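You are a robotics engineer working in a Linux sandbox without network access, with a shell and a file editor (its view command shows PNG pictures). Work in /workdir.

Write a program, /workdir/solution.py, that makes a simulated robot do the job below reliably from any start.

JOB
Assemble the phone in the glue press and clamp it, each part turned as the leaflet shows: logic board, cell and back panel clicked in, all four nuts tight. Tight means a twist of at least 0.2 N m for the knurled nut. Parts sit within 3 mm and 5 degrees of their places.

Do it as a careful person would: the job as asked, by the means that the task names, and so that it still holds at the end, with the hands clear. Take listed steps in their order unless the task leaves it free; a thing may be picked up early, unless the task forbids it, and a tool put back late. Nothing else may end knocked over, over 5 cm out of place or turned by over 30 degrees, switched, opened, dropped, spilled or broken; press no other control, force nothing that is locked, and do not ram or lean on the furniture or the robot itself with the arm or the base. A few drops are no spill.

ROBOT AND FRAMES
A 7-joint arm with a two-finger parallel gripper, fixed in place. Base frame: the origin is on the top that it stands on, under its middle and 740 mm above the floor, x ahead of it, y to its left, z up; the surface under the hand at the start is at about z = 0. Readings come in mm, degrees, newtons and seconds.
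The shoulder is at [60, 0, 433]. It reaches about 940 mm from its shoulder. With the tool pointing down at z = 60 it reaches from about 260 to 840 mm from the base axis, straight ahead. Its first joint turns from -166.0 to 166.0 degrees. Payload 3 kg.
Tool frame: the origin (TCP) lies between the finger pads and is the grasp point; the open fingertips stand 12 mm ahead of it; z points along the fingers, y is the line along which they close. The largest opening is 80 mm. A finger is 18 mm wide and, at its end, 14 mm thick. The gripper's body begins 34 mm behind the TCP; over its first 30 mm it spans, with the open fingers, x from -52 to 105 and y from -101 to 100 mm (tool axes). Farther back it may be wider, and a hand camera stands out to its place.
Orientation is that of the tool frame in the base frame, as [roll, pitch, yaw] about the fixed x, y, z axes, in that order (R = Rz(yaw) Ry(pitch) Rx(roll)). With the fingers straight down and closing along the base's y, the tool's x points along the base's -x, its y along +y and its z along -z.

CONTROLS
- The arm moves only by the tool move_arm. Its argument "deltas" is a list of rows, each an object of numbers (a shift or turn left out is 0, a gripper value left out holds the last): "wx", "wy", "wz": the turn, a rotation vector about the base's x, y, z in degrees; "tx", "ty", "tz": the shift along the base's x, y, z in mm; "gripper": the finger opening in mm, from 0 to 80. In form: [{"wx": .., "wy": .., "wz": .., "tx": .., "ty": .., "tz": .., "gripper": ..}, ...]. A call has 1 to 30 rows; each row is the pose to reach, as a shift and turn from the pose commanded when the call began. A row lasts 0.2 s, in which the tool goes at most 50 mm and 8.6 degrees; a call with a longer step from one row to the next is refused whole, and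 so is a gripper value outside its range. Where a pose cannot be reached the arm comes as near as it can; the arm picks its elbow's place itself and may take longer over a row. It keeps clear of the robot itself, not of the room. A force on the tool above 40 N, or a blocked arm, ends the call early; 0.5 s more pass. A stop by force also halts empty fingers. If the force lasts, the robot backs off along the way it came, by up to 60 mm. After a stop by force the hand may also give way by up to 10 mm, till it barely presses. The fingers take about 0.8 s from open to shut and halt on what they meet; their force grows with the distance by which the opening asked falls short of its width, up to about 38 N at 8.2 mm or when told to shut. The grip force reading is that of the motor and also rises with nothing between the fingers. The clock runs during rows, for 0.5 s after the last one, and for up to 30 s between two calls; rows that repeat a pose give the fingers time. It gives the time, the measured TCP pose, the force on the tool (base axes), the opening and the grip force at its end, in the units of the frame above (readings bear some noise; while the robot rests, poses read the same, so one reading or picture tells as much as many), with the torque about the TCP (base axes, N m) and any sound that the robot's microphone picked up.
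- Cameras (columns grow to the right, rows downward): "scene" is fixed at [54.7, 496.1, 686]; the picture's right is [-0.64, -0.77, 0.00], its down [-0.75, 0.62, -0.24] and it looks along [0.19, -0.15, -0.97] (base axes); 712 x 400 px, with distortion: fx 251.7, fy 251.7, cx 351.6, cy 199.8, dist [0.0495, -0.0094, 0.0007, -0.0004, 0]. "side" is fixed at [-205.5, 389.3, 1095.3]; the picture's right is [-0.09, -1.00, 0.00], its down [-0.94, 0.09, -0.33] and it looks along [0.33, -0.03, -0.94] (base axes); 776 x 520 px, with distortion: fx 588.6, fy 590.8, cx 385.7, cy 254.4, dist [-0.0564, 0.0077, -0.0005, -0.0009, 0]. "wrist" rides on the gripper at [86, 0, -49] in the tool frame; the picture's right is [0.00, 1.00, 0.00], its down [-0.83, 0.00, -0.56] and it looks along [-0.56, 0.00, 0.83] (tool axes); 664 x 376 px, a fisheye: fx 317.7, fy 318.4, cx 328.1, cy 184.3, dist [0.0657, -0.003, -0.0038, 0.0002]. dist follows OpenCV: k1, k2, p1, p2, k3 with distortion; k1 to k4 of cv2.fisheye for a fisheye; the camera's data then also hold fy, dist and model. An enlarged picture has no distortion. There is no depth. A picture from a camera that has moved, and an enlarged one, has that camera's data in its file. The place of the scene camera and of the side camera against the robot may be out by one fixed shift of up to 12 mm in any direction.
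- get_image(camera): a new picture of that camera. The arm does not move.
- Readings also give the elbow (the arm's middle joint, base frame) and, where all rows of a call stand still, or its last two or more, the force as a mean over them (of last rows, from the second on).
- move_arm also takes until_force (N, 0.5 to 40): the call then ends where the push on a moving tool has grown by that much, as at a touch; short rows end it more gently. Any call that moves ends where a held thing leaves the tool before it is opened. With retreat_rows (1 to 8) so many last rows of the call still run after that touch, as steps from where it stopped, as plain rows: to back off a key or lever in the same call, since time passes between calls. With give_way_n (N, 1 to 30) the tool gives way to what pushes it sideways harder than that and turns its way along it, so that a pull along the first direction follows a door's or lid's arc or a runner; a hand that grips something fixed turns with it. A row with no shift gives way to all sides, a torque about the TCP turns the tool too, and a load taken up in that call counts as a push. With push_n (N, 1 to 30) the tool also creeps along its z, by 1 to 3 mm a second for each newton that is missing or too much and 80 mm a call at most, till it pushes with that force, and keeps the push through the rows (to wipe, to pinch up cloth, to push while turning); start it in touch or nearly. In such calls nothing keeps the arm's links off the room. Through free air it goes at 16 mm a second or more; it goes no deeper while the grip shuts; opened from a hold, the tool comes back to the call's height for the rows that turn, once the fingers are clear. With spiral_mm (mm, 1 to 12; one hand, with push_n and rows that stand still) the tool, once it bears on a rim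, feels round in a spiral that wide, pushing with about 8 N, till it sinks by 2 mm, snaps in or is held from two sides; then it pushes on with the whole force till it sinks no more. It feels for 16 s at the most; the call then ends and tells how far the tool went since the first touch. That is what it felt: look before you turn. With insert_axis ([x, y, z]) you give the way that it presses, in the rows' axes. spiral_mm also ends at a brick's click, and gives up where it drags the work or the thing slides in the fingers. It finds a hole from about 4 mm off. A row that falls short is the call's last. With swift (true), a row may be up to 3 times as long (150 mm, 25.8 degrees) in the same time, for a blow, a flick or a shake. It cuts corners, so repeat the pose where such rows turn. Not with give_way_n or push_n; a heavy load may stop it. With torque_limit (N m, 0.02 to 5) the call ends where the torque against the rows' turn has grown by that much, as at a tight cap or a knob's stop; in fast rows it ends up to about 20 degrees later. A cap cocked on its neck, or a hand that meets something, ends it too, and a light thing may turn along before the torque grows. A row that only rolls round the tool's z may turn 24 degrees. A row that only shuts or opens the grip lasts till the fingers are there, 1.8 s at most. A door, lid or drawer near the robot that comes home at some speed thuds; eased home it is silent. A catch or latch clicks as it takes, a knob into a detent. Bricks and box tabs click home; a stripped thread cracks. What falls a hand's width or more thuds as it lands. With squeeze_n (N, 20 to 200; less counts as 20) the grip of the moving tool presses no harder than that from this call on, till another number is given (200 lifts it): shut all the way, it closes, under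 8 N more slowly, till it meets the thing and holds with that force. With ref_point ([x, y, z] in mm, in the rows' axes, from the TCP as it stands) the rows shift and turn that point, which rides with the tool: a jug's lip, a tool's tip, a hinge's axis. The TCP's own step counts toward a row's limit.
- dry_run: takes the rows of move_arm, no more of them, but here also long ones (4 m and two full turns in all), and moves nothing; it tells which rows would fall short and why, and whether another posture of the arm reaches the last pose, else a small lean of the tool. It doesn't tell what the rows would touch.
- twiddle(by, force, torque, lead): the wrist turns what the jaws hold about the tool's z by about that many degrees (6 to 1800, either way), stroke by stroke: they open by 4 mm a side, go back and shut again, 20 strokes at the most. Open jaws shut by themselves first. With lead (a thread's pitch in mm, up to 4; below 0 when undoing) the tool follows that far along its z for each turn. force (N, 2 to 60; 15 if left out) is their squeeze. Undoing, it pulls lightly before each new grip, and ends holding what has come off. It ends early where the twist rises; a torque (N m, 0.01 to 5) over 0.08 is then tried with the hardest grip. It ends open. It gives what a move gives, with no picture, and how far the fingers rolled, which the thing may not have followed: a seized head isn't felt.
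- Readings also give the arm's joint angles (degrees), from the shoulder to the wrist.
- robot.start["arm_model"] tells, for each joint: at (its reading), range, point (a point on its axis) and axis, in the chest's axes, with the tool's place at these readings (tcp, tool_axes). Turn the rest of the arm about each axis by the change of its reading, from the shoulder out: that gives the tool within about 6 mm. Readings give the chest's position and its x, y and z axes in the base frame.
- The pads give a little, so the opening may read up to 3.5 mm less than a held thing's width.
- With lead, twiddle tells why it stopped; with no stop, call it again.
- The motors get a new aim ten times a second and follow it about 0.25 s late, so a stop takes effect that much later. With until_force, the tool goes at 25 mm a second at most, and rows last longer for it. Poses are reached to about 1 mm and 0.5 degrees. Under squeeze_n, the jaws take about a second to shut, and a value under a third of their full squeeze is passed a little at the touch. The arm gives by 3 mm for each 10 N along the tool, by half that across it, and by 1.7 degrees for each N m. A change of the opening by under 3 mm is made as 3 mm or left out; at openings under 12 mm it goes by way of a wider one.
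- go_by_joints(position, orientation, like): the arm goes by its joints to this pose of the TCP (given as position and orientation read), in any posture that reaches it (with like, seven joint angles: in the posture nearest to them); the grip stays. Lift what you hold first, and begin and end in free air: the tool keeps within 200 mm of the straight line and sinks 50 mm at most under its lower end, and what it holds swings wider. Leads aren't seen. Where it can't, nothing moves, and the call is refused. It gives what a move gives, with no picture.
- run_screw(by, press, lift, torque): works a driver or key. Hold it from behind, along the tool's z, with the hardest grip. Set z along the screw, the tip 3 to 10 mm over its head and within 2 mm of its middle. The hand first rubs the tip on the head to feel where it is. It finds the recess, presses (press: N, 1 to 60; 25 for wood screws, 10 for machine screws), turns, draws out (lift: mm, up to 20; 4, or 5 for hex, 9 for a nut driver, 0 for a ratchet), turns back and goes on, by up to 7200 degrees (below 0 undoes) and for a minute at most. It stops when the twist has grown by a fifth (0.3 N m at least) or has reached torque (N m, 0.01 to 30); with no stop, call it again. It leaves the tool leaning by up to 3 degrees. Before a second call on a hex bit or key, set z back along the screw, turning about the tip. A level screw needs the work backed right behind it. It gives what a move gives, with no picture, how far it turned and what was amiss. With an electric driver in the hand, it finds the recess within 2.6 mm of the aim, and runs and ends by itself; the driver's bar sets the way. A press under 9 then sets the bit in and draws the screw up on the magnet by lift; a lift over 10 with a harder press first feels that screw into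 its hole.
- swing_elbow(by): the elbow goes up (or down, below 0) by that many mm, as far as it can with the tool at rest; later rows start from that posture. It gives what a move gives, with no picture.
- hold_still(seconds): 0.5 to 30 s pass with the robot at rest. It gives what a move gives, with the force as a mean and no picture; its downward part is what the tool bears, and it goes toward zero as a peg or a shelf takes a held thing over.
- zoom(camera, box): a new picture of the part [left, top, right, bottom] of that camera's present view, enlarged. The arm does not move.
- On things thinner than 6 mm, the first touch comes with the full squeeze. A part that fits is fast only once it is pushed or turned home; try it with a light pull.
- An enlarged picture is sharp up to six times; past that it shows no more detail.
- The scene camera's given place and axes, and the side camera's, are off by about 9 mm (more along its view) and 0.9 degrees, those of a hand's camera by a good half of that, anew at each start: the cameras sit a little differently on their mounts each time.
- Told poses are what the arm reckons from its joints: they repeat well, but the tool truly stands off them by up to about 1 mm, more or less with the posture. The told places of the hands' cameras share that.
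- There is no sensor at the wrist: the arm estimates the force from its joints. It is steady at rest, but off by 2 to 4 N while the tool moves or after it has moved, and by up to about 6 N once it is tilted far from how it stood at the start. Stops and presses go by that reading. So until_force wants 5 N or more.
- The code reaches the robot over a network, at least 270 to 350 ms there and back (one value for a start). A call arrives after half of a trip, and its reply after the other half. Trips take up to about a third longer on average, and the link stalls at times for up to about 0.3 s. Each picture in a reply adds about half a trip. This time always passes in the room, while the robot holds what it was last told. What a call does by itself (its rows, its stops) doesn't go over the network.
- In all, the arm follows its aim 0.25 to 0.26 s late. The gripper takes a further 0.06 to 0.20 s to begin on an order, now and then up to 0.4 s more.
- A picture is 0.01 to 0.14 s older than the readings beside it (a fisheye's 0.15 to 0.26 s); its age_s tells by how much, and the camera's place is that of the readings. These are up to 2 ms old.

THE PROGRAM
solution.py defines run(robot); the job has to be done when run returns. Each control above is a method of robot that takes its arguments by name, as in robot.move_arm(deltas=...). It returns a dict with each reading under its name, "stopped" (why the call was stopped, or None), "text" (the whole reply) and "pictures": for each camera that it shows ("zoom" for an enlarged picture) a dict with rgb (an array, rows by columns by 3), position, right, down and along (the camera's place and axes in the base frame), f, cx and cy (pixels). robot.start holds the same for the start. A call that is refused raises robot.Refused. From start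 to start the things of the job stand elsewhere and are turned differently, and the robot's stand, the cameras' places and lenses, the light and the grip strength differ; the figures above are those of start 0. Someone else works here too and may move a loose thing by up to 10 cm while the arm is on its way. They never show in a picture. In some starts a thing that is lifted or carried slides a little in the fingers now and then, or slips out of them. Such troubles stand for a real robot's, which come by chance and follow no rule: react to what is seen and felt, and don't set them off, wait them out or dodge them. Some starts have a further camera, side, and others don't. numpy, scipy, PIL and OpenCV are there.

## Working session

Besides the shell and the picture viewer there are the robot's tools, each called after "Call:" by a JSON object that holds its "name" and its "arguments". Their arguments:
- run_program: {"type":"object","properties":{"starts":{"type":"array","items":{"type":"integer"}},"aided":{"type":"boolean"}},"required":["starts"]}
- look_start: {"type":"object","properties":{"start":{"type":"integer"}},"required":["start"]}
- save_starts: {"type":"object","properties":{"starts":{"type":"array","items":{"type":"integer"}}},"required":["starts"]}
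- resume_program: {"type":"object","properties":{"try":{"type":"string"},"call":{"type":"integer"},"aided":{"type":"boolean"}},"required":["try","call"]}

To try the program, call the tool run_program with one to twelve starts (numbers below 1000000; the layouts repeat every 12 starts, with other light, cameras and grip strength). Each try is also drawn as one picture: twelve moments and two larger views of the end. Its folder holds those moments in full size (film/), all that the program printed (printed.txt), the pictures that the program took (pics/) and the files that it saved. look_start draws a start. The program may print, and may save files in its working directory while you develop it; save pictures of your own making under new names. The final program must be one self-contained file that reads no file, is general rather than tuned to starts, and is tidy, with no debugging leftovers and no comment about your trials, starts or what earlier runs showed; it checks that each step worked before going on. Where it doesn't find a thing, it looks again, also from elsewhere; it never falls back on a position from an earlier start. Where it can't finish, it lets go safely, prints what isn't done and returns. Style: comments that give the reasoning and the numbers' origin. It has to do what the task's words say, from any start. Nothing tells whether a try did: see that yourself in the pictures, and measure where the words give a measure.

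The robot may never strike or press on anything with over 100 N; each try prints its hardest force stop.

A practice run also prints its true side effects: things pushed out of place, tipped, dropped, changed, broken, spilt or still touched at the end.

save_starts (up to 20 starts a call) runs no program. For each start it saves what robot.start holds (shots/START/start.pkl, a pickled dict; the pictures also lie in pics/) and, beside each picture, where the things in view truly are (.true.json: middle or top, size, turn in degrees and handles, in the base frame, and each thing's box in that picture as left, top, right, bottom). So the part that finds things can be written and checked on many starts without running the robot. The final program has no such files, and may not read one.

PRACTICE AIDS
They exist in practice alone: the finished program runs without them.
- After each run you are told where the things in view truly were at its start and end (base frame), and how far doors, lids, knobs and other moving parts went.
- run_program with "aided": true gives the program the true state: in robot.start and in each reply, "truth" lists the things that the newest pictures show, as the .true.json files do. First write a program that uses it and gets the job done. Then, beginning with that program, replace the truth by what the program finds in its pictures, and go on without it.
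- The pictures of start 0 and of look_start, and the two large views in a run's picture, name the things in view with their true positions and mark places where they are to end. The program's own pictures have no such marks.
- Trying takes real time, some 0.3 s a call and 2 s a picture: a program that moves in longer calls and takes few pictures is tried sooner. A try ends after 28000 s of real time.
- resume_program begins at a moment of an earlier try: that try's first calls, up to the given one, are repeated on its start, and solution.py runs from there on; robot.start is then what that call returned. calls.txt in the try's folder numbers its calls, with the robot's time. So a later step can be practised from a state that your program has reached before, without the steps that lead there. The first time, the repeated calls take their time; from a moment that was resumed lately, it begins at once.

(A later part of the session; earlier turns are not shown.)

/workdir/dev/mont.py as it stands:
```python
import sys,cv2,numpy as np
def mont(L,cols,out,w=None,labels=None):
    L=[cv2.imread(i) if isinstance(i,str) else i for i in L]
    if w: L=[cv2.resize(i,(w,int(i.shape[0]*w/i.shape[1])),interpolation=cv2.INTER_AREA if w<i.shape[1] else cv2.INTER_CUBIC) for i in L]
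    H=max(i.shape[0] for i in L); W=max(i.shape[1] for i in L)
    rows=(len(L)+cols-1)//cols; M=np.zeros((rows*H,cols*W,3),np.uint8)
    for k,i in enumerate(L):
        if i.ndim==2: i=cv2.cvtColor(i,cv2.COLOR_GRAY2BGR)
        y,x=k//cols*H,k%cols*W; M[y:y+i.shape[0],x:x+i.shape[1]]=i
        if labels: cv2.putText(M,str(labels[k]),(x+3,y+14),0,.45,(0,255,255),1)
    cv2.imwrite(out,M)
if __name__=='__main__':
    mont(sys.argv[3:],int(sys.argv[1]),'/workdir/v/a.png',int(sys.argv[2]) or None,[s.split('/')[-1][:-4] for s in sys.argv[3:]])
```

```bash
cd /workdir && cat src/a_geom.py src/b_shape.py src/c_fit.py
```

```text
import cv2
import numpy as np
from scipy import fft
from scipy.spatial.transform import Rotation

# ----------------------------------------------------------------------------
# Poses are 4 x 4 matrices; lengths are in mm and angles in degrees.
# ----------------------------------------------------------------------------

UP = np.array([0.0, 0.0, 1.0])


def pose(x=0.0, y=0.0, z=0.0, yaw=0.0):
    c, s = np.cos(np.radians(yaw)), np.sin(np.radians(yaw))
    return np.array([[c, -s, 0, x], [s, c, 0, y], [0, 0, 1, z], [0, 0, 0, 1.0]])


def twist(shift=(0, 0, 0), turn=(0, 0, 0)):
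    """The pose made of a shift and a rotation vector."""
    m = np.eye(4)
    m[:3, :3] = cv2.Rodrigues(np.radians(np.asarray(turn, float)))[0]
    m[:3, 3] = shift
    return m


def inv(m):
    out = np.eye(4)
    out[:3, :3] = m[:3, :3].T
    out[:3, 3] = -m[:3, :3].T @ m[:3, 3]
    return out


def apply(m, points):
    return np.asarray(points, float) @ m[:3, :3].T + m[:3, 3]


def turn_between(a, b):
    """The rotation vector, in base axes, that turns pose a into pose b."""
    return Rotation.from_matrix(b[:3, :3] @ a[:3, :3].T).as_rotvec(degrees=True)


def shifted(m, shift):
    out = m.copy()
    out[:3, 3] += shift
    return out


def yaw_of(m):
    return float(np.degrees(np.arctan2(m[1, 0] - m[0, 1], m[0, 0] + m[1, 1])))


def tilt_of(m):
    return float(np.degrees(np.arccos(np.clip(m[2, 2], -1, 1))))


def wrap(angle, period=360.0):
    return (angle + period / 2) % period - period / 2


def unit(v):
    return v / np.maximum(np.linalg.norm(v, axis=-1, keepdims=True), 1e-9)


def norm(v):
    return float(np.linalg.norm(v))
# ----------------------------------------------------------------------------
# Shapes: what a thing's edges are, and which of them an eye can see.
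# ----------------------------------------------------------------------------


def rect(sx, sy, x=0.0, y=0.0, r=0.0):
    """A rectangle's outline, counter-clockwise, with corners rounded by r."""
    arc = np.radians([0, 30, 60, 90] if r else [0])
    return np.array([(x + i * (sx / 2 - r) + r * np.cos(a + k * np.pi / 2),
                      y + j * (sy / 2 - r) + r * np.sin(a + k * np.pi / 2))
                     for k, (i, j) in enumerate([(1, 1), (-1, 1), (-1, -1), (1, -1)]) for a in arc])


def circle(d, x=0.0, y=0.0, n=24):
    a = np.arange(n) * 2 * np.pi / n
    r = d / 2 * (1 + (np.pi / n) ** 2 / 3)      # the polygon then has the circle's mean radius
    return np.c_[x + r * np.cos(a), y + r * np.sin(a)]


def at_height(outline, z):
    return np.c_[outline, np.full(len(outline), float(z))]


class Shape:
    """Upright convex prisms, and lines drawn on their faces."""

    def __init__(self):
        self.edges = []     # start, end, the two faces' normals, 1 if seen only as an outline
        self.solids = []    # planes (normal, offset) that bound each prism

    def line(self, outline, z, closed=True, facing=1.0):
        p = at_height(np.asarray(outline, float), z)
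        for a, b in zip(p, np.roll(p, -1, 0) if closed else p[1:]):
            self.edges.append(np.r_[a, b, UP * facing, UP * facing, 0])
        return self

    def prism(self, outline, z0, z1, show="top side foot"):
        low, high = at_height(outline, z0), at_height(outline, z1)
        along = np.roll(low, -1, 0) - low
        out = unit(np.cross(along, UP))
        for k in range(len(low)):
            j = (k + 1) % len(low)
            if "top" in show:
                self.edges.append(np.r_[high[k], high[j], UP, out[k], 0])
            if "foot" in show:
                self.edges.append(np.r_[low[k], low[j], -UP, out[k], 0])
            if "side" in show:
                self.edges.append(np.r_[low[k], high[k], out[k - 1], out[k], len(low) > 4])
        self.solids.append(np.vstack([np.c_[out, (out * low).sum(1)], [0, 0, 1, z1], [0, 0, -1, -z0]]))
        return self

    def add(self, other, place=np.eye(4), edges=True):
        """Take in another shape, either whole or only as something that hides."""
        for s in other.solids:
            n = s[:, :3] @ place[:3, :3].T
            self.solids.append(np.c_[n, s[:, 3] + n @ place[:3, 3]])
        if edges:
            e, turn = np.array(other.edges), place[:3, :3].T
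            self.edges += list(np.c_[apply(place, e[:, :3]), apply(place, e[:, 3:6]),
                                     e[:, 6:9] @ turn, e[:, 9:12] @ turn, e[:, 12]])
        return self

    @property
    def length(self):
        e = np.array(self.edges)
        return np.linalg.norm(e[:, 3:6] - e[:, :3], axis=1).sum()

    def _outside(self, points, solids):
        planes = np.vstack(solids)
        firsts = np.cumsum([0] + [len(s) for s in solids[:-1]])
        return np.maximum.reduceat(planes[:, :3] @ points.T - planes[:, 3:], firsts)

    def distance(self, points):
        """How far each point lies outside the solids (less than the true distance near corners)."""
        return self._outside(points, self.solids).min(0)

    def least(self, points):
        """The least of those distances, up to 30 mm."""
        middle = points.mean(0, keepdims=True)
        reach = np.linalg.norm(points - middle, axis=1).max() + 30
        near = [s for s, d in zip(self.solids, self._outside(middle, self.solids)[:, 0]) if d < reach]
        return min(30.0, self._outside(points, near).min()) if near else 30.0

    def hides(self, points, eye):
        hidden = np.zeros(len(points), bool)
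        for s in self.solids:
            # Clip each line of sight by the solid, shrunk so that an edge does not hide itself.
            depth = points @ s[:, :3].T - s[:, 3] + 0.05
            rate = (eye - points) @ s[:, :3].T
            t = -depth / np.where(np.abs(rate) < 1e-9, 1e-9, rate)
            hidden |= np.where(rate < 0, t, 0).max(1).clip(0) < np.where(rate >= 0, t, 1).min(1).clip(None, 1)
        return hidden

    def pick(self, eye, step):
        """Spots on the edges that the eye sees, as edge numbers and fractions of their lengths."""
        e = np.array(self.edges)
        to_eye = eye - (e[:, :3] + e[:, 3:6]) / 2
        first, second = (to_eye * e[:, 6:9]).sum(1) > 0, (to_eye * e[:, 9:12]).sum(1) > 0
        length = np.linalg.norm(e[:, 3:6] - e[:, :3], axis=1) * np.where(e[:, 12], first ^ second, first | second)
        ends = np.cumsum(length)
        spots = np.arange(step / 2, ends[-1], step)
        k = np.searchsorted(ends, spots)
        part = 1 - (ends[k] - spots) / length[k]
        keep = ~self.hides(self.spots(k, part)[0], eye)
        return k[keep], part[keep]

    def spots(self, k, part):
        e = np.array(self.edges)[k]
        along = e[:, 3:6] - e[:, :3]
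        return e[:, :3] + along * part[:, None], unit(along)

    def seen(self, eye, step):
        """Points and directions of the visible edges."""
        return self.spots(*self.pick(eye, step))


# ----------------------------------------------------------------------------
# Pictures, and fitting shapes to their edges.
# ----------------------------------------------------------------------------


def sample(image, uv):
    """The picture's values at any array of pixel places."""
    flat = uv.reshape(-1, 2).astype(np.float32)
    rows = -(-len(flat) // 1024) or 1           # cv2.remap takes under 32768 places a side
    grid = np.zeros((rows * 1024, 2), np.float32)
    grid[:len(flat)] = flat
    got = cv2.remap(image, grid.reshape(rows, 1024, 2), None, cv2.INTER_LINEAR, borderMode=cv2.BORDER_REPLICATE)
    return got.reshape(rows * 1024, -1)[:len(flat)].reshape(uv.shape[:-1] + image.shape[2:])


class View:
    """A picture with its camera. `fix` corrects the camera's told place, in its own axes."""

    def __init__(self, picture, fix=np.eye(4)):
        self.rgb = np.asarray(picture["rgb"])
        self.told = np.eye(4)
        axes = np.c_[picture["right"], picture["down"], picture["along"]]
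        self.told[:3, :3] = Rotation.from_matrix(axes).as_matrix()
        self.told[:3, 3] = picture["position"]
        self.camera = self.told @ fix
        self.f = np.array([picture["f"], picture.get("fy", picture["f"])])
        self.centre = np.array([picture["cx"], picture["cy"]])
        self.model, self.dist = picture.get("model"), picture.get("dist")
        self.size = np.array(self.rgb.shape[1::-1])
        self._tones = {}

    @property
    def eye(self):
        return self.camera[:3, 3]

    def project(self, points, camera=None):
        c = apply(inv(self.camera if camera is None else camera), points)
        xy = c[..., :2] / np.maximum(c[..., 2:], 1e-3)
        r = np.linalg.norm(xy, axis=-1, keepdims=True) + 1e-9
        if self.model == "fisheye":
            t, k = np.arctan(r), self.dist
            xy = xy / r * t * (1 + k[0] * t ** 2 + k[1] * t ** 4 + k[2] * t ** 6 + k[3] * t ** 8)
        elif self.model:
            k1, k2, p1, p2, k3 = self.dist
            r2, x, y = np.minimum(r, 2.2) ** 2, xy[..., :1], xy[..., 1:]    # the series folds back far out
            xy = xy * (1 + k1 * r2 + k2 * r2 ** 2 + k3 * r2 ** 3) + (r < 2.2) * np.concatenate(
                [2 * p1 * x * y + p2 * (r2 + 2 * x * x), p1 * (r2 + 2 * y * y) + 2 * p2 * x * y], -1)
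        return xy * self.f + self.centre

    def inside(self, uv, margin=2):
        return ((uv >= margin) & (uv <= self.size - 1 - margin)).all(-1)

    def scale(self, point):
        """Pixels to a millimetre at that point."""
        return self.f[0] / norm(point - self.eye)

    def tones(self, blur):
        """Log colours: in them an edge is as strong in shade as in light."""
        if blur not in self._tones:
            smooth = cv2.GaussianBlur(self.rgb.astype(np.float32), (0, 0), blur)
            self._tones[blur] = np.log(smooth + 40)
        return self._tones[blur]

    def normals(self, points, directions):
        uv = self.project(points)
        along = unit(self.project(points + 0.2 * directions) - uv)
        return uv, np.stack([-along[..., 1], along[..., 0]], -1)

    def find_edges(self, points, directions, reach):
        """For each edge point, the likeliest edge within `reach` pixels across it: place, normal, weight."""
        uv, n = self.normals(points, directions)
        blur = 0.8 if reach < 5 else 1.4
        steps = np.arange(-np.ceil(reach) - 1, np.ceil(reach) + 1.1, 0.5)
        side = np.stack([n[:, 1], -n[:, 0]], -1)
        lanes = sum(sample(self.tones(blur), (uv + k * side)[:, None] + steps[:, None] * n[:, None])
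                    for k in (-1.5, 0, 1.5)) / 3
        slope = np.linalg.norm(lanes[:, 2:] - lanes[:, :-2], axis=2) * blur
        left, mid, right = slope[:, :-2], slope[:, 1:-1], slope[:, 2:]
        # Of the clear peaks, prefer the near one: a thin part shows two edges side by side.
        worth = mid / (mid + 0.03) * ((mid >= left) & (mid > right)) / (1 + (steps[2:-2] / reach) ** 2 * 1.5)
        rows, k = np.arange(len(uv)), worth.argmax(1)
        a, b, c = left[rows, k], mid[rows, k], right[rows, k]
        offset = steps[2:-2][k] + 0.25 * (a - c) / np.minimum(a - 2 * b + c, -1e-9)
        weight = (b / (b + 0.03)) ** 2 * (worth[rows, k] > 0) * self.inside(uv, reach + 2)
        return uv + n * np.where(weight > 0, offset, 0)[:, None], n, weight


def fit(shape, start, views, spread, reaches, screen=None, calibrate=False):
    """Move a shape from `start` till its edges lie on those in the pictures.

    spread: how far off the start may be, as standard deviations (x, y, z, and turns about them).
    reaches: how far to look for each edge, in mm, round by round.
    screen: a shape, in the base frame, that hides parts of this one.
    calibrate: also correct the place of the camera on its mount, alike in all views.
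    Returns the pose and the share of the visible edges that the pictures bear out.
    """
    spread = np.r_[spread[:3], np.radians(spread[3:])]
    # Each picture's told place is steady to about 0.1 mm; between postures it is off by some more.
    prior = np.r_[spread, [5, 5, 5, 0.02, 0.02, 0.02] if calibrate else [1e-6] * 6,
                  np.full(3 * len(views), 0.3 if calibrate else 0.12)]
    x = np.zeros(len(prior))
    cameras = [view.camera for view in views]

    def unpack():
        place = start.copy()
        place[:3, :3] = twist(turn=np.degrees(x[3:6]))[:3, :3] @ start[:3, :3]
        place[:3, 3] += x[:3]
        for view, camera, own in zip(views, cameras, x[12:].reshape(-1, 3)):
            view.camera = shifted(camera, own) @ twist(x[6:9], np.degrees(x[9:12]))
        return place

    place, support = start, 0.0
    for reach in reaches:
        found = []
        for view in views:
            scale = view.scale(place[:3, 3])
            points, along = shape.seen(apply(inv(place), view.eye), max(shape.length / 900, 3 / scale))
            keep = view.inside(view.project(apply(place, points)), 6)
            if screen is not None:
                keep &= ~screen.hides(apply(place, points), view.eye)
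            points, along = points[keep], along[keep]
            pixels = max(2.5, reach * scale)
            found.append((points, pixels) + view.find_edges(apply(place, points), along @ place[:3, :3].T, pixels))
        if sum(len(f[0]) for f in found) < 12:
            support = 0.0
            break
        for _ in range(3):
            normal, pull, hits = np.diag(prior ** -2.0), -x / prior ** 2, []
            for k, (view, (points, pixels, uv, n, weight)) in enumerate(zip(views, found)):
                p = apply(place, points)
                seen = view.project(p)
                miss = ((uv - seen) * n).sum(1)
                g = np.stack([((view.project(p + 0.01 * e) - seen) * n).sum(1) / 0.01 for e in np.eye(3)], 1)
                rows = np.zeros((len(p), len(x)))
                rows[:, :6] = np.c_[g, np.cross(p - place[:3, 3], g)]
                rows[:, 6:12] = -np.c_[g @ view.camera[:3, :3], np.cross(p - view.eye, g) @ view.camera[:3, :3]]
                rows[:, 12 + 3 * k:15 + 3 * k] = -g
                # An edge is found to 0.4 px and known to 0.05 mm; neighbours err alike, so 40 count at most.
                noise = 0.4 ** 2 + (0.05 * view.scale(place[:3, 3])) ** 2
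                w = weight / (1 + (4 * miss / pixels) ** 2) / noise / max(1, len(p) / 40)
                normal += rows.T @ (rows * w[:, None])
                pull += rows.T @ (w * miss)
                hits.append(np.minimum(1, 2 * weight) * (miss ** 2 < 6 * noise))
            x += np.linalg.solve(normal, pull)
            place = unpack()
            support = float(np.concatenate(hits).mean())
    for view, camera in zip(views, cameras):
        view.camera = camera @ twist(x[6:9], np.degrees(x[9:12]))
    return place, support
```

```bash
cd /workdir && cat src/d_things.py src/e_arm.py src/f_find.py
```

```text
# ----------------------------------------------------------------------------
# The things. Their sizes are measured from close pictures. Each has its origin in
# the middle of its underside, and its axes are those of the press once it is built
# in: x along the phone, away from the arrow.
# ----------------------------------------------------------------------------

CORNERS = [(-1, 1), (1, -1), (-1, -1), (1, 1)]      # crosswise, the order in which one tightens a clamp
STUDS = [(38 * i, 47 * j) for i, j in CORNERS]
BASE_TOP, PAD_TOP, GUIDE_TOP, STUD_TOP = 12.0, 15.0, 30.4, 58.6
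FLOOR = PAD_TOP + 3.0                               # of the chassis in the press


def block(sx, sy, height, r=0.0):
    return Shape().prism(rect(sx, sy, r=r), 0, height)


def press_shape():
    s = Shape().prism(rect(189.4, 129.4), 0, BASE_TOP, "top").prism(rect(124, 58), BASE_TOP, PAD_TOP, "top")
    s.line([(-72.5, -12.4), (-72.5, 12.4), (-89.8, 0)], BASE_TOP)
    bevel = GUIDE_TOP - 1.6                         # the guides lead in by 1.5 mm
    for i in (1, -1):
        s.prism(rect(3.7, 69.2, i * 65.8), BASE_TOP, GUIDE_TOP, "top")
        s.prism(rect(5.2, 69.2, i * 65), BASE_TOP, bevel, "")
        s.line([(i * 62.4, -29.4), (i * 62.4, 29.4)], bevel, False)
    for i, j in CORNERS:
        s.prism(rect(12.1, 3.7, i * 56.35, j * 32.75), BASE_TOP, GUIDE_TOP, "")
        s.line(np.array([(62.4, 34.6), (50.3, 34.6), (50.3, 30.9), (62.4, 30.9)]) * (i, j), GUIDE_TOP, False)
        s.prism(rect(12.1, 5.2, i * 56.35, j * 32), BASE_TOP, bevel, "")
        s.line([(i * 62.4, j * 29.4), (i * 50.3, j * 29.4)], bevel, False)
        s.line(circle(7.6, 86 * i, 56 * j, 12), BASE_TOP + 1.5)
    for x, y in STUDS:
        s.prism(circle(6, x, y, 12), BASE_TOP, 35.7, "").prism(circle(6, x, y, 12), 35.7, STUD_TOP - 1, "side foot")
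        s.line(circle(4, x, y, 12), STUD_TOP)
    return s


def chassis_shape():
    s = Shape().prism(rect(124, 58, r=4), 0, 3, "foot").line(rect(124, 58, r=4), 8).line(rect(120, 54), 8)
    for i in (1, -1):
        s.prism(rect(2, 54, i * 61), 3, 8, "").prism(rect(120, 2, 0, i * 28), 3, 8, "")
    for rib in (rect(1.5, 54, -25.25), rect(1.5, 54, 40.85), rect(34, 1.5, -43, 12.25),
                rect(18.4, 1.5, 50.8, -5.25), rect(1.5, 14, -45.3, 20)):
        s.prism(rib, 3, 5.3, "top")
    return s.line(rect(56.5, 12.2, 8), 3)


def board_shape(sx, sy, hole, chips):
    s = block(sx, sy, 2.1)
    for outline, top in chips:
        s.prism(outline, 2.1, top)
    for i, j in CORNERS:
        s.line(circle(3.5, hole[0] * i, hole[1] * j, 12), 2.1)
    return s


class Kind:
    """What is known of a kind of thing.

    paint: patches (outline, colour) of its top, the most telling one first.
    period: the turn after which it looks the same again; 0 for a round thing.
    bite: how far below its top the fingertips take it.
    """

    def __init__(self, name, shape, paint, period, bite=0.0, count=1):
        self.name, self.shape, self.paint = name, shape, paint
        self.period, self.bite, self.count = period, bite, count
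        corners = np.array(shape.edges)[:, :6].reshape(-1, 3)
        self.size = np.r_[2 * corners[:, :2].max(0), corners[:, 2].max()]
        self.radius = np.hypot(*corners[:, :2].T).max()
        self.top = self.size[2]
        outline = rect(*self.size[:2]) if period else circle(self.size[0], n=12)
        self.hull = Shape().prism(outline, 0, self.top)


# Colours as the wrist camera shows them in plain light; only hue and saturation are used.
GREY, BLUE, GREEN, TEAL = (128, 128, 128), (45, 90, 160), (20, 110, 50), (15, 130, 125)
RED, ORANGE, YELLOW, BEIGE = (180, 30, 25), (220, 115, 30), (170, 130, 30), (190, 180, 145)

PRESS = Kind("press", press_shape(), [(rect(110, 44), BLUE), (rect(5, 8, -77), YELLOW), (rect(12, 90, 81), GREY)], 360)
PRESS.top = PAD_TOP - 1         # it is known by its base and pad, not by its studs
CHASSIS = Kind("chassis", chassis_shape(), [(rect(50, 8, 8), ORANGE), (rect(50, 12, 8, 17), GREY),
                                            (rect(50, 12, 8, -17), GREY)], 360, 5)
CAMERA = Kind("camera", block(12.8, 12.8, 3.7).prism(circle(10), 3.7, 4.9).line(circle(5.4), 4.9),
              [(rect(1.5, 1.5, 4.9 * i, 4.9 * j), YELLOW) for i, j in CORNERS] + [(rect(6, 6), GREY)], 90, 3)
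BUZZER = Kind("buzzer", block(17.2, 12.8, 4.4).line(rect(10, 8), 4.5), [(rect(15, 11), GREY)], 180, 2.5)
SPEAKER = Kind("speaker", block(17.1, 19.8, 4.6).line(rect(10.4, 14.2, r=5.15), 4.6),
               [(rect(1.5, 17, 7 * i), RED) for i in (1, -1)] + [(rect(6, 8), GREY)], 180, 3)
PORT = Kind("port board", board_shape(17.1, 30.3, (6.1, 12.4), [(rect(8, 10, -3, 7), 4.2), (rect(7, 8, 3.5, -10), 3.8)]),
            [(rect(5, 14, 5, 3), BLUE), (rect(5, 10, -4.5, -5), BLUE), (rect(5, 7, -3, 7), GREY),
             (rect(4, 5, 3.5, -10), GREY)], 360, 3)
LOGIC = Kind("logic board",
             board_shape(32.8, 37.3, (14, 16), [(rect(15.2, 24, -7.2, -4), 4), (rect(8.6, 20, 9.6, 6), 4.35)]),
             [(rect(12, 6, -4, 14), GREEN), (rect(8, 8, 7, -11), GREEN), (rect(12, 20, -7.2, -4), GREY),
              (rect(5, 16, 9.6, 6), ORANGE)], 360, 3)
CELL = Kind("cell", block(63.4, 52.8, 4.5).line([(-25.4, -26.4), (-25.4, 26.4)], 4.5, False),
            [(rect(3, 46, -28.5), YELLOW), (rect(50, 46, 3), GREY)], 360, 2.7)
PANEL = Kind("back panel", block(124, 58, 1.5, 4).line(circle(13, -53.3, 20), 1.5).line(circle(9.5, -53.3, 20), 1.5),
             [(rect(86, 50), TEAL), (rect(5, 5, 53.3, -20), TEAL), (rect(5, 5, -53.3, 20), GREY)], 360, 4)
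PLATE = Kind("pressure plate", Shape().prism(rect(123, 57, r=4), 0, 3, "foot").prism(rect(123, 57, r=4), 3, 10),
             [(rect(112, 48), BEIGE)], 180, 7)
SLEEVE = Kind("sleeve", Shape().prism(circle(15), 0, 22.5, "side foot").line(circle(14), 23).line(circle(7.2), 23),
              [(rect(9, 9), GREY)], 0, 10, 4)
BAR = Kind("bar", block(20, 118, 10, 3).line(circle(7.2, 0, 47), 10).line(circle(7.2, 0, -47), 10),
           [(rect(14, 80), RED)], 180, 6.5, 2)
NUT = Kind("nut", Shape().prism(circle(14), 0, 5, "side foot").prism(circle(25.5), 5, 12, "side foot")
           .line(circle(22.9), 13).line(circle(6.5), 13),
           [(rect(4, 12, 7 * i), YELLOW) for i in (1, -1)], 0, 4, 4)
KINDS = [CHASSIS, CAMERA, BUZZER, SPEAKER, PORT, LOGIC, CELL, PANEL, PLATE, SLEEVE, BAR, NUT]
# ----------------------------------------------------------------------------
# The arm: its geometry, and the calls that move it.
# ----------------------------------------------------------------------------

TIP = 12.0      # the fingertips stand this far ahead of the TCP
MOUNT = np.array([[0, -0.8269, -0.5624, 86], [1, 0, 0, 0], [0, -0.5624, 0.8269, -48.6], [0, 0, 0, 1]])


def hand(at, yaw, pitch=0.0, roll=0.0):
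    """A tool pose with the fingers down and the camera's side toward yaw; pitch swings the fingers that way."""
    return pose(*at, yaw) @ np.diag([1.0, -1, -1, 1]) @ twist(turn=(0, pitch, 0)) @ twist(turn=(roll, 0, 0))


def jaw_middle(gap):
    """The jaws' middle wanders along the tool's y as they open, as pictures of the fingers show."""
    return -0.018 * gap


def between(a, b, share):
    m = twist(turn=turn_between(a, b) * share) @ a
    m[:3, 3] = a[:3, 3] + (b[:3, 3] - a[:3, 3]) * share
    return m


def finger_screen(gap):
    """The fingers in the tool frame, a little oversize, as something that hides."""
    s = Shape()
    for i in (1, -1):
        for thick, z0, z1 in ((15.5, -7, 12.5), (27, -34, -7)):
            s.prism(rect(19.5, thick + 1, 0, jaw_middle(gap) + i * (gap / 2 + thick / 2 - 0.5)), z0, z1, "")
    return s


class Arm:
    def __init__(self, robot):
        self.robot = robot
        self.fix = np.eye(4)            # of the wrist camera on its mount
        self.lens = View(robot.start["pictures"]["wrist"])
        self.note(robot.start)
        self.aim = self.tcp             # the pose last commanded: rows count from it

    def note(self, reply):
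        self.reply = reply
        self.tcp = np.eye(4)
        self.tcp[:3, :3] = Rotation.from_euler("xyz", reply["orientation"], degrees=True).as_matrix()
        self.tcp[:3, 3] = reply["position"]
        self.joints = np.array(reply["joint angles"], float)
        self.gap = reply["finger_gap"]
        return reply

    def rows(self, poses):
        return [dict(zip(("tx", "ty", "tz", "wx", "wy", "wz"),
                         np.r_[p[:3, 3] - self.aim[:3, 3], turn_between(self.aim, p)].tolist())) for p in poses]

    def move(self, *goals, step=45.0, gap=None, rest=1, **options):
        """Go through the poses in straight lines, `step` mm a row. True if the arm got to the last."""
        path = [self.aim]
        for goal in goals:
            last = path[-1]
            n = int(max(norm(goal[:3, 3] - last[:3, 3]) / step, norm(turn_between(last, goal)) / 8)) + 1
            path += [between(last, goal, (k + 1) / n) for k in range(n)]
        path = path[1:] + [path[-1]] * rest
        while path:
            part, path = path[:30], path[30:]
            rows = [row if gap is None else dict(row, gripper=float(gap)) for row in self.rows(part)]
            reply = self.note(self.robot.move_arm(deltas=rows, **options))
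            if reply["stopped"] or "out of reach" in reply["text"]:
                self.aim = self.tcp
                return False
            self.aim = part[-1]
        return True

    def grip(self, gap, **options):
        return self.move(self.aim, gap=gap, **options)

    def go_by_joints(self, goal, like):
        try:
            self.note(self.robot.go_by_joints(
                position=goal[:3, 3].tolist(), like=np.asarray(like, float).tolist(),
                orientation=Rotation.from_matrix(goal[:3, :3]).as_euler("xyz", degrees=True).tolist()))
        except self.robot.Refused:
            return False
        there = not self.reply["stopped"] and norm(self.tcp[:3, 3] - goal[:3, 3]) < 3
        self.aim = goal if there else self.tcp
        return there

    def look(self, point, field):
        """An enlarged picture from the wrist camera that takes in `field` mm round the point."""
        self.lens.camera = self.tcp @ MOUNT @ self.fix
        half = np.clip(field / 2 * self.lens.scale(point), self.lens.size[0] / 12, 200)    # sharp up to six times
        middle = np.clip(self.lens.project(np.asarray(point, float)), (half, 20), self.lens.size - (half, 20))
        box = np.r_[middle - (half, 20), middle + (half, 20)]
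        return View(self.robot.zoom(camera="wrist", box=[int(b) for b in box])["pictures"]["zoom"], self.fix)
# ----------------------------------------------------------------------------
# Searching a picture for a kind of thing.
# ----------------------------------------------------------------------------


def chroma(rgb):
    """Colours as complex numbers: the angle is the hue, the size the saturation."""
    r, g, b = np.moveaxis(np.asarray(rgb, np.float32), -1, 0)
    return (r - (g + b) / 2 + 0.866j * (g - b)) / (r + g + b + 40)


def likeness(seen, colour):
    """How well chromas fit a paint, 0 to 1. Glare pales a colour, and a cast shifts it by up to 0.05."""
    want = complex(chroma(colour))
    if abs(want) < 0.01:
        return np.exp(-np.abs(seen / 0.12) ** 2)
    turned = seen * abs(want) / want
    pale = np.maximum(0.55 * abs(want) - turned.real, 0) / (0.03 + 0.12 * abs(want))
    loud = np.maximum(turned.real - 2 * abs(want), 0) / 0.05
    return np.exp(-pale ** 2 - loud ** 2 - (turned.imag / (0.05 + 0.3 * np.abs(turned.real))) ** 2)


def patch_points(outline):
    low, high = outline.min(0), outline.max(0)
    return np.stack(np.meshgrid(*np.linspace(low, high, 6).T), -1).reshape(-1, 2)


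def paint_match(kind, place, view, screen=None):
    """How well the picture shows the thing's colours where it is thought to be; None if it can't tell."""
    marks = []
    for outline, colour in kind.paint:
        points = apply(place, at_height(patch_points(outline), kind.top - 0.5))
        uv = view.project(points)
        keep = view.inside(uv) if screen is None else view.inside(uv) & ~screen.hides(points, view.eye)
        if keep.sum() > 8:
            marks.append(likeness(chroma(sample(view.rgb, uv[keep])), colour).mean())
    return float(np.exp(np.log(np.array(marks) + 0.05).mean()) / 1.05) if marks else None


def edge_field(tones):
    """Per pixel, the edge's doubled direction as a complex number whose size nears 1 for a clear edge."""
    gx, gy = (cv2.Sobel(tones, cv2.CV_32F, *order) / 8 for order in ((1, 0), (0, 1)))
    strength = (gx * gx + gy * gy).sum(2) + 0.02 ** 2
    field = np.dstack([(gx * gx - gy * gy).sum(2) / strength, 2 * (gx * gy).sum(2) / strength])
    return cv2.GaussianBlur(field, (0, 0), 0.7).view(np.complex64)[..., 0]


def from_above(view, middle, extent, height, cell):
    """The picture redrawn on a level square: the pixels' places, their tones, and which of them it shows."""
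    ticks = np.arange(-extent / 2, extent / 2, cell)
    grid = np.dstack(np.meshgrid(middle[0] + ticks, middle[1] + ticks, [height]))
    uv = view.project(grid)
    blur = round(max(0.6, 0.5 * cell * view.scale(np.r_[middle[:2], height])), 1)
    return grid, cv2.GaussianBlur(sample(view.tones(blur), uv), (0, 0), 0.5), view.inside(uv)


def peaks(score, apart, most, least):
    score = score.copy()
    for _ in range(most):
        row, column = np.unravel_index(score.argmax(), score.shape)
        if score[row, column] < least:
            return
        yield float(score[row, column]), (row, column)
        cv2.circle(score, (int(column), int(row)), int(apart), 0, -1)


def search(kind, view, middle, extent, level, most=4):
    """Scores and poses of likely upright things at about that level, in a square round the middle.

    The picture is redrawn in the plane of the thing's top, and where it has the thing's main
    colour it is matched with the thing's edges at every turn.
    """
    cell = np.clip(kind.radius / 20, 0.7, 4)        # mm to a pixel: each thing is drawn at about one size
    half = int(kind.radius / cell) + 2
    grid, tones, shown = from_above(view, middle, extent, level + kind.top, cell)
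    outline, colour = kind.paint[0]
    coloured = cv2.GaussianBlur(np.float32(likeness(chroma(np.exp(tones) - 40), colour) * shown), (0, 0), 0.8)
    coloured = cv2.dilate(coloured, np.ones((2 * int(norm(outline.mean(0)) / cell) + 3,) * 2, np.uint8))
    rows, columns = np.nonzero(coloured > 0.3)
    if not len(rows):
        return []
    crop = np.s_[max(rows.min() - half, 0):rows.max() + half, max(columns.min() - half, 0):columns.max() + half]
    grid, coloured, field = grid[crop], coloured[crop], edge_field(tones[crop]) * shown[crop]
    padded = [fft.next_fast_len(n + half) for n in field.shape]
    spectrum = fft.fft2(field, padded)
    points, along = kind.shape.seen(UP * 1e5, cell / 2)
    flat = np.abs(points[:, 2] - kind.top) < (5.5 if kind is CHASSIS else 3)
    edges, normals = points[flat, :2] @ (1, 1j) / cell, -(along[flat, :2] @ (1, 1j)) ** 2
    best, best_yaw = np.zeros(field.shape), np.zeros(field.shape)
    for yaw in np.arange(0, kind.period or 1, min(10, 130 / half)):      # the rim moves by 2.3 pixels a step
        turn = np.exp(1j * np.radians(yaw))
        kernel = np.zeros(padded, np.complex64)
        np.add.at(kernel, (np.rint((edges * turn).imag).astype(int), np.rint((edges * turn).real).astype(int)),
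                  normals * turn ** 2 / len(edges))
        score = fft.ifft2(spectrum * fft.fft2(kernel).conj()).real[:len(best), :best.shape[1]]
        best_yaw[score > best] = yaw
        best = np.maximum(best, score)
    return [(score, pose(*grid[at][:2], level, best_yaw[at]))
            for score, at in peaks(best * coloured, 0.6 * min(kind.size[:2]) / cell, most, 0.15)]
```

```bash
cd /workdir && cat src/g_room.py dev/lib.py dev/build.py
```

```text
# ----------------------------------------------------------------------------
# Where the arm can go: its joints' limits, and what stands in the room.
# ----------------------------------------------------------------------------


class Chain:
    """The arm's kinematics, for many postures at once."""

    def __init__(self, start):
        model, chest, tool = start["arm_model"], np.eye(4), np.eye(4)
        chest[:3, :3], chest[:3, 3] = np.transpose(start["chest axes"]), start["chest position"]
        tool[:3, :3], tool[:3, 3] = Rotation.from_matrix(np.transpose(model["tool_axes"])).as_matrix(), model["tcp"]
        self.tool, self.points = chest @ tool, apply(chest, model["point"])
        self.axes = unit(np.array(model["axis"]) @ chest[:3, :3].T)
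        self.at = np.array(model["at"], float)
        self.low, self.high = np.array(model["range"], float).T
        self.shoulder = self.points[0]

    def forward(self, joints):
        """The tool's poses, and a point and the direction of each joint's axis."""
        m = np.tile(np.eye(4), (len(joints), 1, 1))
        points, axes = [], []
        for point, axis, angle in zip(self.points, self.axes, np.radians(joints - self.at).T):
            points.append(m[:, :3, :3] @ point + m[:, :3, 3])
            axes.append(m[:, :3, :3] @ axis)
            k = np.zeros((4, 4))
            k[:3, :3], k[:3, 3] = np.cross(np.eye(3), axis), np.cross(point, axis)
            m = m @ (np.eye(4) + np.sin(angle)[:, None, None] * k + (1 - np.cos(angle))[:, None, None] * (k @ k))
        return m @ self.tool, np.stack(points, 1), np.stack(axes, 1)

    def guess(self, goals):
        """Postures with the elbow up, from which the goals are near."""
        out = goals[:, :2, 3] - 200 * goals[:, :2, 2] - self.shoulder[:2]
        bearing = np.degrees(np.arctan2(out[:, 1], out[:, 0]))
        yaw = np.degrees(np.arctan2(goals[:, 0, 1], -goals[:, 1, 1]))       # of the camera's side, reversed
        middle = (self.low[6] + self.high[6]) / 2
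        joints = np.tile([0.0, 35, 0, 120, 0, 25, 0], (len(goals), 1))
        joints[:, 0], joints[:, 6] = bearing, wrap(bearing - yaw - middle) + middle
        return joints

    def solve(self, goals, seeds=None):
        """Postures for the goals by damped least squares, and which of them get there."""
        goals = np.array(goals)
        joints = self.guess(goals) if seeds is None else np.array(np.broadcast_to(seeds, (len(goals), 7)), float)
        low, high = self.low + 2, self.high - 2
        ease = np.tile([1, 1, 0.02, 1, 1, 1, 1.0], (len(goals), 1))         # joint 3 swings the elbow aside
        for _ in range(40):
            tool, points, axes = self.forward(joints)
            miss = np.c_[(goals[:, :3, 3] - tool[:, :3, 3]) / 300,
                         Rotation.from_matrix(goals[:, :3, :3] @ tool[:, :3, :3].transpose(0, 2, 1)).as_rotvec()]
            there = np.abs(miss).max(1) < 1e-3
            if there.all():
                break
            rates = np.dstack([np.cross(axes, tool[:, None, :3, 3] - points) / 300, axes])
            free = ease
            for _ in range(2):      # the second time without the joints that push against their ends
                eased = rates * free[..., None]
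                step = (eased @ np.linalg.solve(rates.transpose(0, 2, 1) @ eased + 4e-4 * np.eye(6), miss[..., None]))
                step = np.degrees(step[..., 0])
                free = ease * ~((joints <= low) & (step < 0) | (joints >= high) & (step > 0))
            joints = np.clip(joints + step / np.maximum(1, np.abs(step).max(1, keepdims=True) / 25), low, high)
        return joints, there

    def strain(self, joints):
        """A cost for postures near a joint's end, or with the elbow swung aside."""
        room = np.minimum(joints - self.low, self.high - joints)
        return (np.maximum(0, 1 - room / [20, 10, 20, 12, 20, 12, 30]) ** 2).sum(-1) * 4 + np.abs(joints[..., 2]) / 30

    def balls(self, joints):
        """Middles and radii of balls that take in the forearm and the wrist."""
        tool, points, axes = (a[0] for a in self.forward(np.array([joints])))
        middles = np.vstack([points[4] - np.outer([0, 80, 160, 240], axes[4]), points[4] + np.outer([-60, 60], axes[5]),
                             apply(tool, [(0, 0, -240), (0, 0, -195), (0, 0, -150), (55, 0, -125), (-55, 0, -125)])])
        return middles, np.array([55, 60, 60, 60, 50, 50, 45, 50, 48, 35, 35.0])


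def skin(low, high, step):
    """Points all over the faces of a box."""
    ticks = [np.linspace(a, b, int((b - a) / step) + 2) for a, b in zip(low, high)]
    points = np.stack(np.meshgrid(*ticks), -1).reshape(-1, 3)
    return points[((points == low) | (points == high)).any(1)]


def finger_skin():
    """A finger with its pad at y = 0: 14 mm thick at the tip, 26 mm from 35 mm behind it."""
    points = skin((-9, 0, -34), (9, 20, TIP), 2.5)
    return points * np.c_[np.interp(points[:, 2], (-23, TIP), (10.5 / 9, 1)),
                          np.interp(points[:, 2], (-23, TIP), (26.4 / 20, 14.3 / 20)), np.ones(len(points))]


FINGER = finger_skin()
BODY = np.vstack([skin((-32, -101, -34), (32, 101, -34), 5), skin((-32, -101, -100), (32, 101, -34), 12),
                  skin((32, -15, -75), (105, 15, -36), 8)])        # the last is the camera on its bracket


def stand_shape():
    """The table, and the robot's own mount: a plate on a foot, the arm's column, and a post."""
    s = Shape().prism(rect(4000, 4000), -100, 0, "").prism(rect(335, 347, -20.5, 46.5), 0, 100, "")
    s.prism(circle(145, 60, 0, 12), 100, 520, "").prism(rect(150, 190, -15), 100, 240, "")
    return s.prism(circle(100, -150, 175, 8), 100, 1200, "")


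def leaflet_shape():
    """The leaflet, upright, with its origin in the middle of its lower edge and its face toward -y."""
    return Shape().prism(rect(420, 4, 0, 2), 0, 306)


class Thing:
    def __init__(self, kind, place):
        self.kind, self.place = kind, place
        self.seat = None        # its place in the press, once it is built in

    @property
    def middle(self):
        return apply(self.place, (0, 0, self.kind.top / 2))


class Room:
    def __init__(self, start):
        self.chain = Chain(start)
        self.fixed = stand_shape()
        self.unknown = Shape().prism(rect(4000, 4000), 0, 300, "")      # till the leaflet is found, keep above it
        self.press = None
        self.things = []

    def obstacles(self, without=None):
        s = Shape().add(self.fixed, edges=False).add(self.unknown, edges=False)
        if self.press is not None:
            s.add(PRESS.shape, self.press, False)
        for thing in self.things:
            if thing is not without:
                s.add(thing.kind.shape if thing.kind is CHASSIS else thing.kind.hull, thing.place, False)
        return s

    def slack(self, obstacles, tool, gap, joints=None):
        """The least room round the hand and the forearm. The farther from the tips, the more is kept spare."""
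        fingers = np.vstack([(FINGER + (0, gap / 2, 0)) * (1, side, 1) for side in (1, -1)]) + (0, jaw_middle(gap), 0)
        least = min(obstacles.least(apply(tool, fingers)), obstacles.least(apply(tool, BODY)) - 1.5)
        if joints is not None:
            middles, radii = self.chain.balls(joints)
            least = min(least, (obstacles.distance(middles) - radii).min() - 5)
        return least
import sys,pickle,glob,time,json
sys.path.insert(0,'/workdir/dev')
for _f in sorted(glob.glob('/workdir/src/*.py')): exec(compile(open(_f).read(),_f,'exec'))
from mont import mont
from scipy.optimize import least_squares
np.set_printoptions(precision=2,suppress=True,linewidth=170)
def load(f): return pickle.load(open(sorted(glob.glob(f))[-1],'rb'))
def sh(T): return np.r_[T[:3,3],Rotation.from_matrix(T[:3,:3]).as_euler('xyz',degrees=True)]
def over(v,*ov,im=None,col=(0,255,0),step=.5):
    im=v.rgb[:,:,::-1].copy() if im is None else im
    for s,T in ov:
        uv=v.project(apply(T,s.seen(apply(inv(T),v.eye),step)[0])); uv=np.rint(uv[v.inside(uv)]).astype(int); im[uv[:,1],uv[:,0]]=col
    return im
TN={'chassis':'phone chassis','camera':'rear camera','buzzer':'buzzer motor','speaker':'ringer speaker','port board':'port board','logic board':'logic board','cell':'pouch cell','back panel':'back panel','pressure plate':'pressure plate','bar':'clamp bar','sleeve':'stop sleeve','nut':'knurled nut'}
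def truth(layout,kind):
    out={}
    for f in glob.glob(f'/workdir/shots/{layout%12}/pics/*.true.json'):
        for t in json.load(open(f))['things']:
            if t['name']==TN[kind.name]: out[tuple(t['centre'])]=pose(*t['centre'][:2],t['foot_top_z'][0],t['yaw'])
    return [out[k] for k in sorted(out)]
import glob,sys
src=[open(f).read().rstrip('\n') for f in sorted(glob.glob('/workdir/src/*.py'))]
txt=src[0]
for s in src[1:]: txt+='\n\n\n'+s.lstrip('\n')
for f in sys.argv[1:]: txt+='\n\n\n'+open(f).read()
open('/workdir/solution.py','w').write(txt.rstrip('\n')+'\n')
compile(txt,'s','exec')
```

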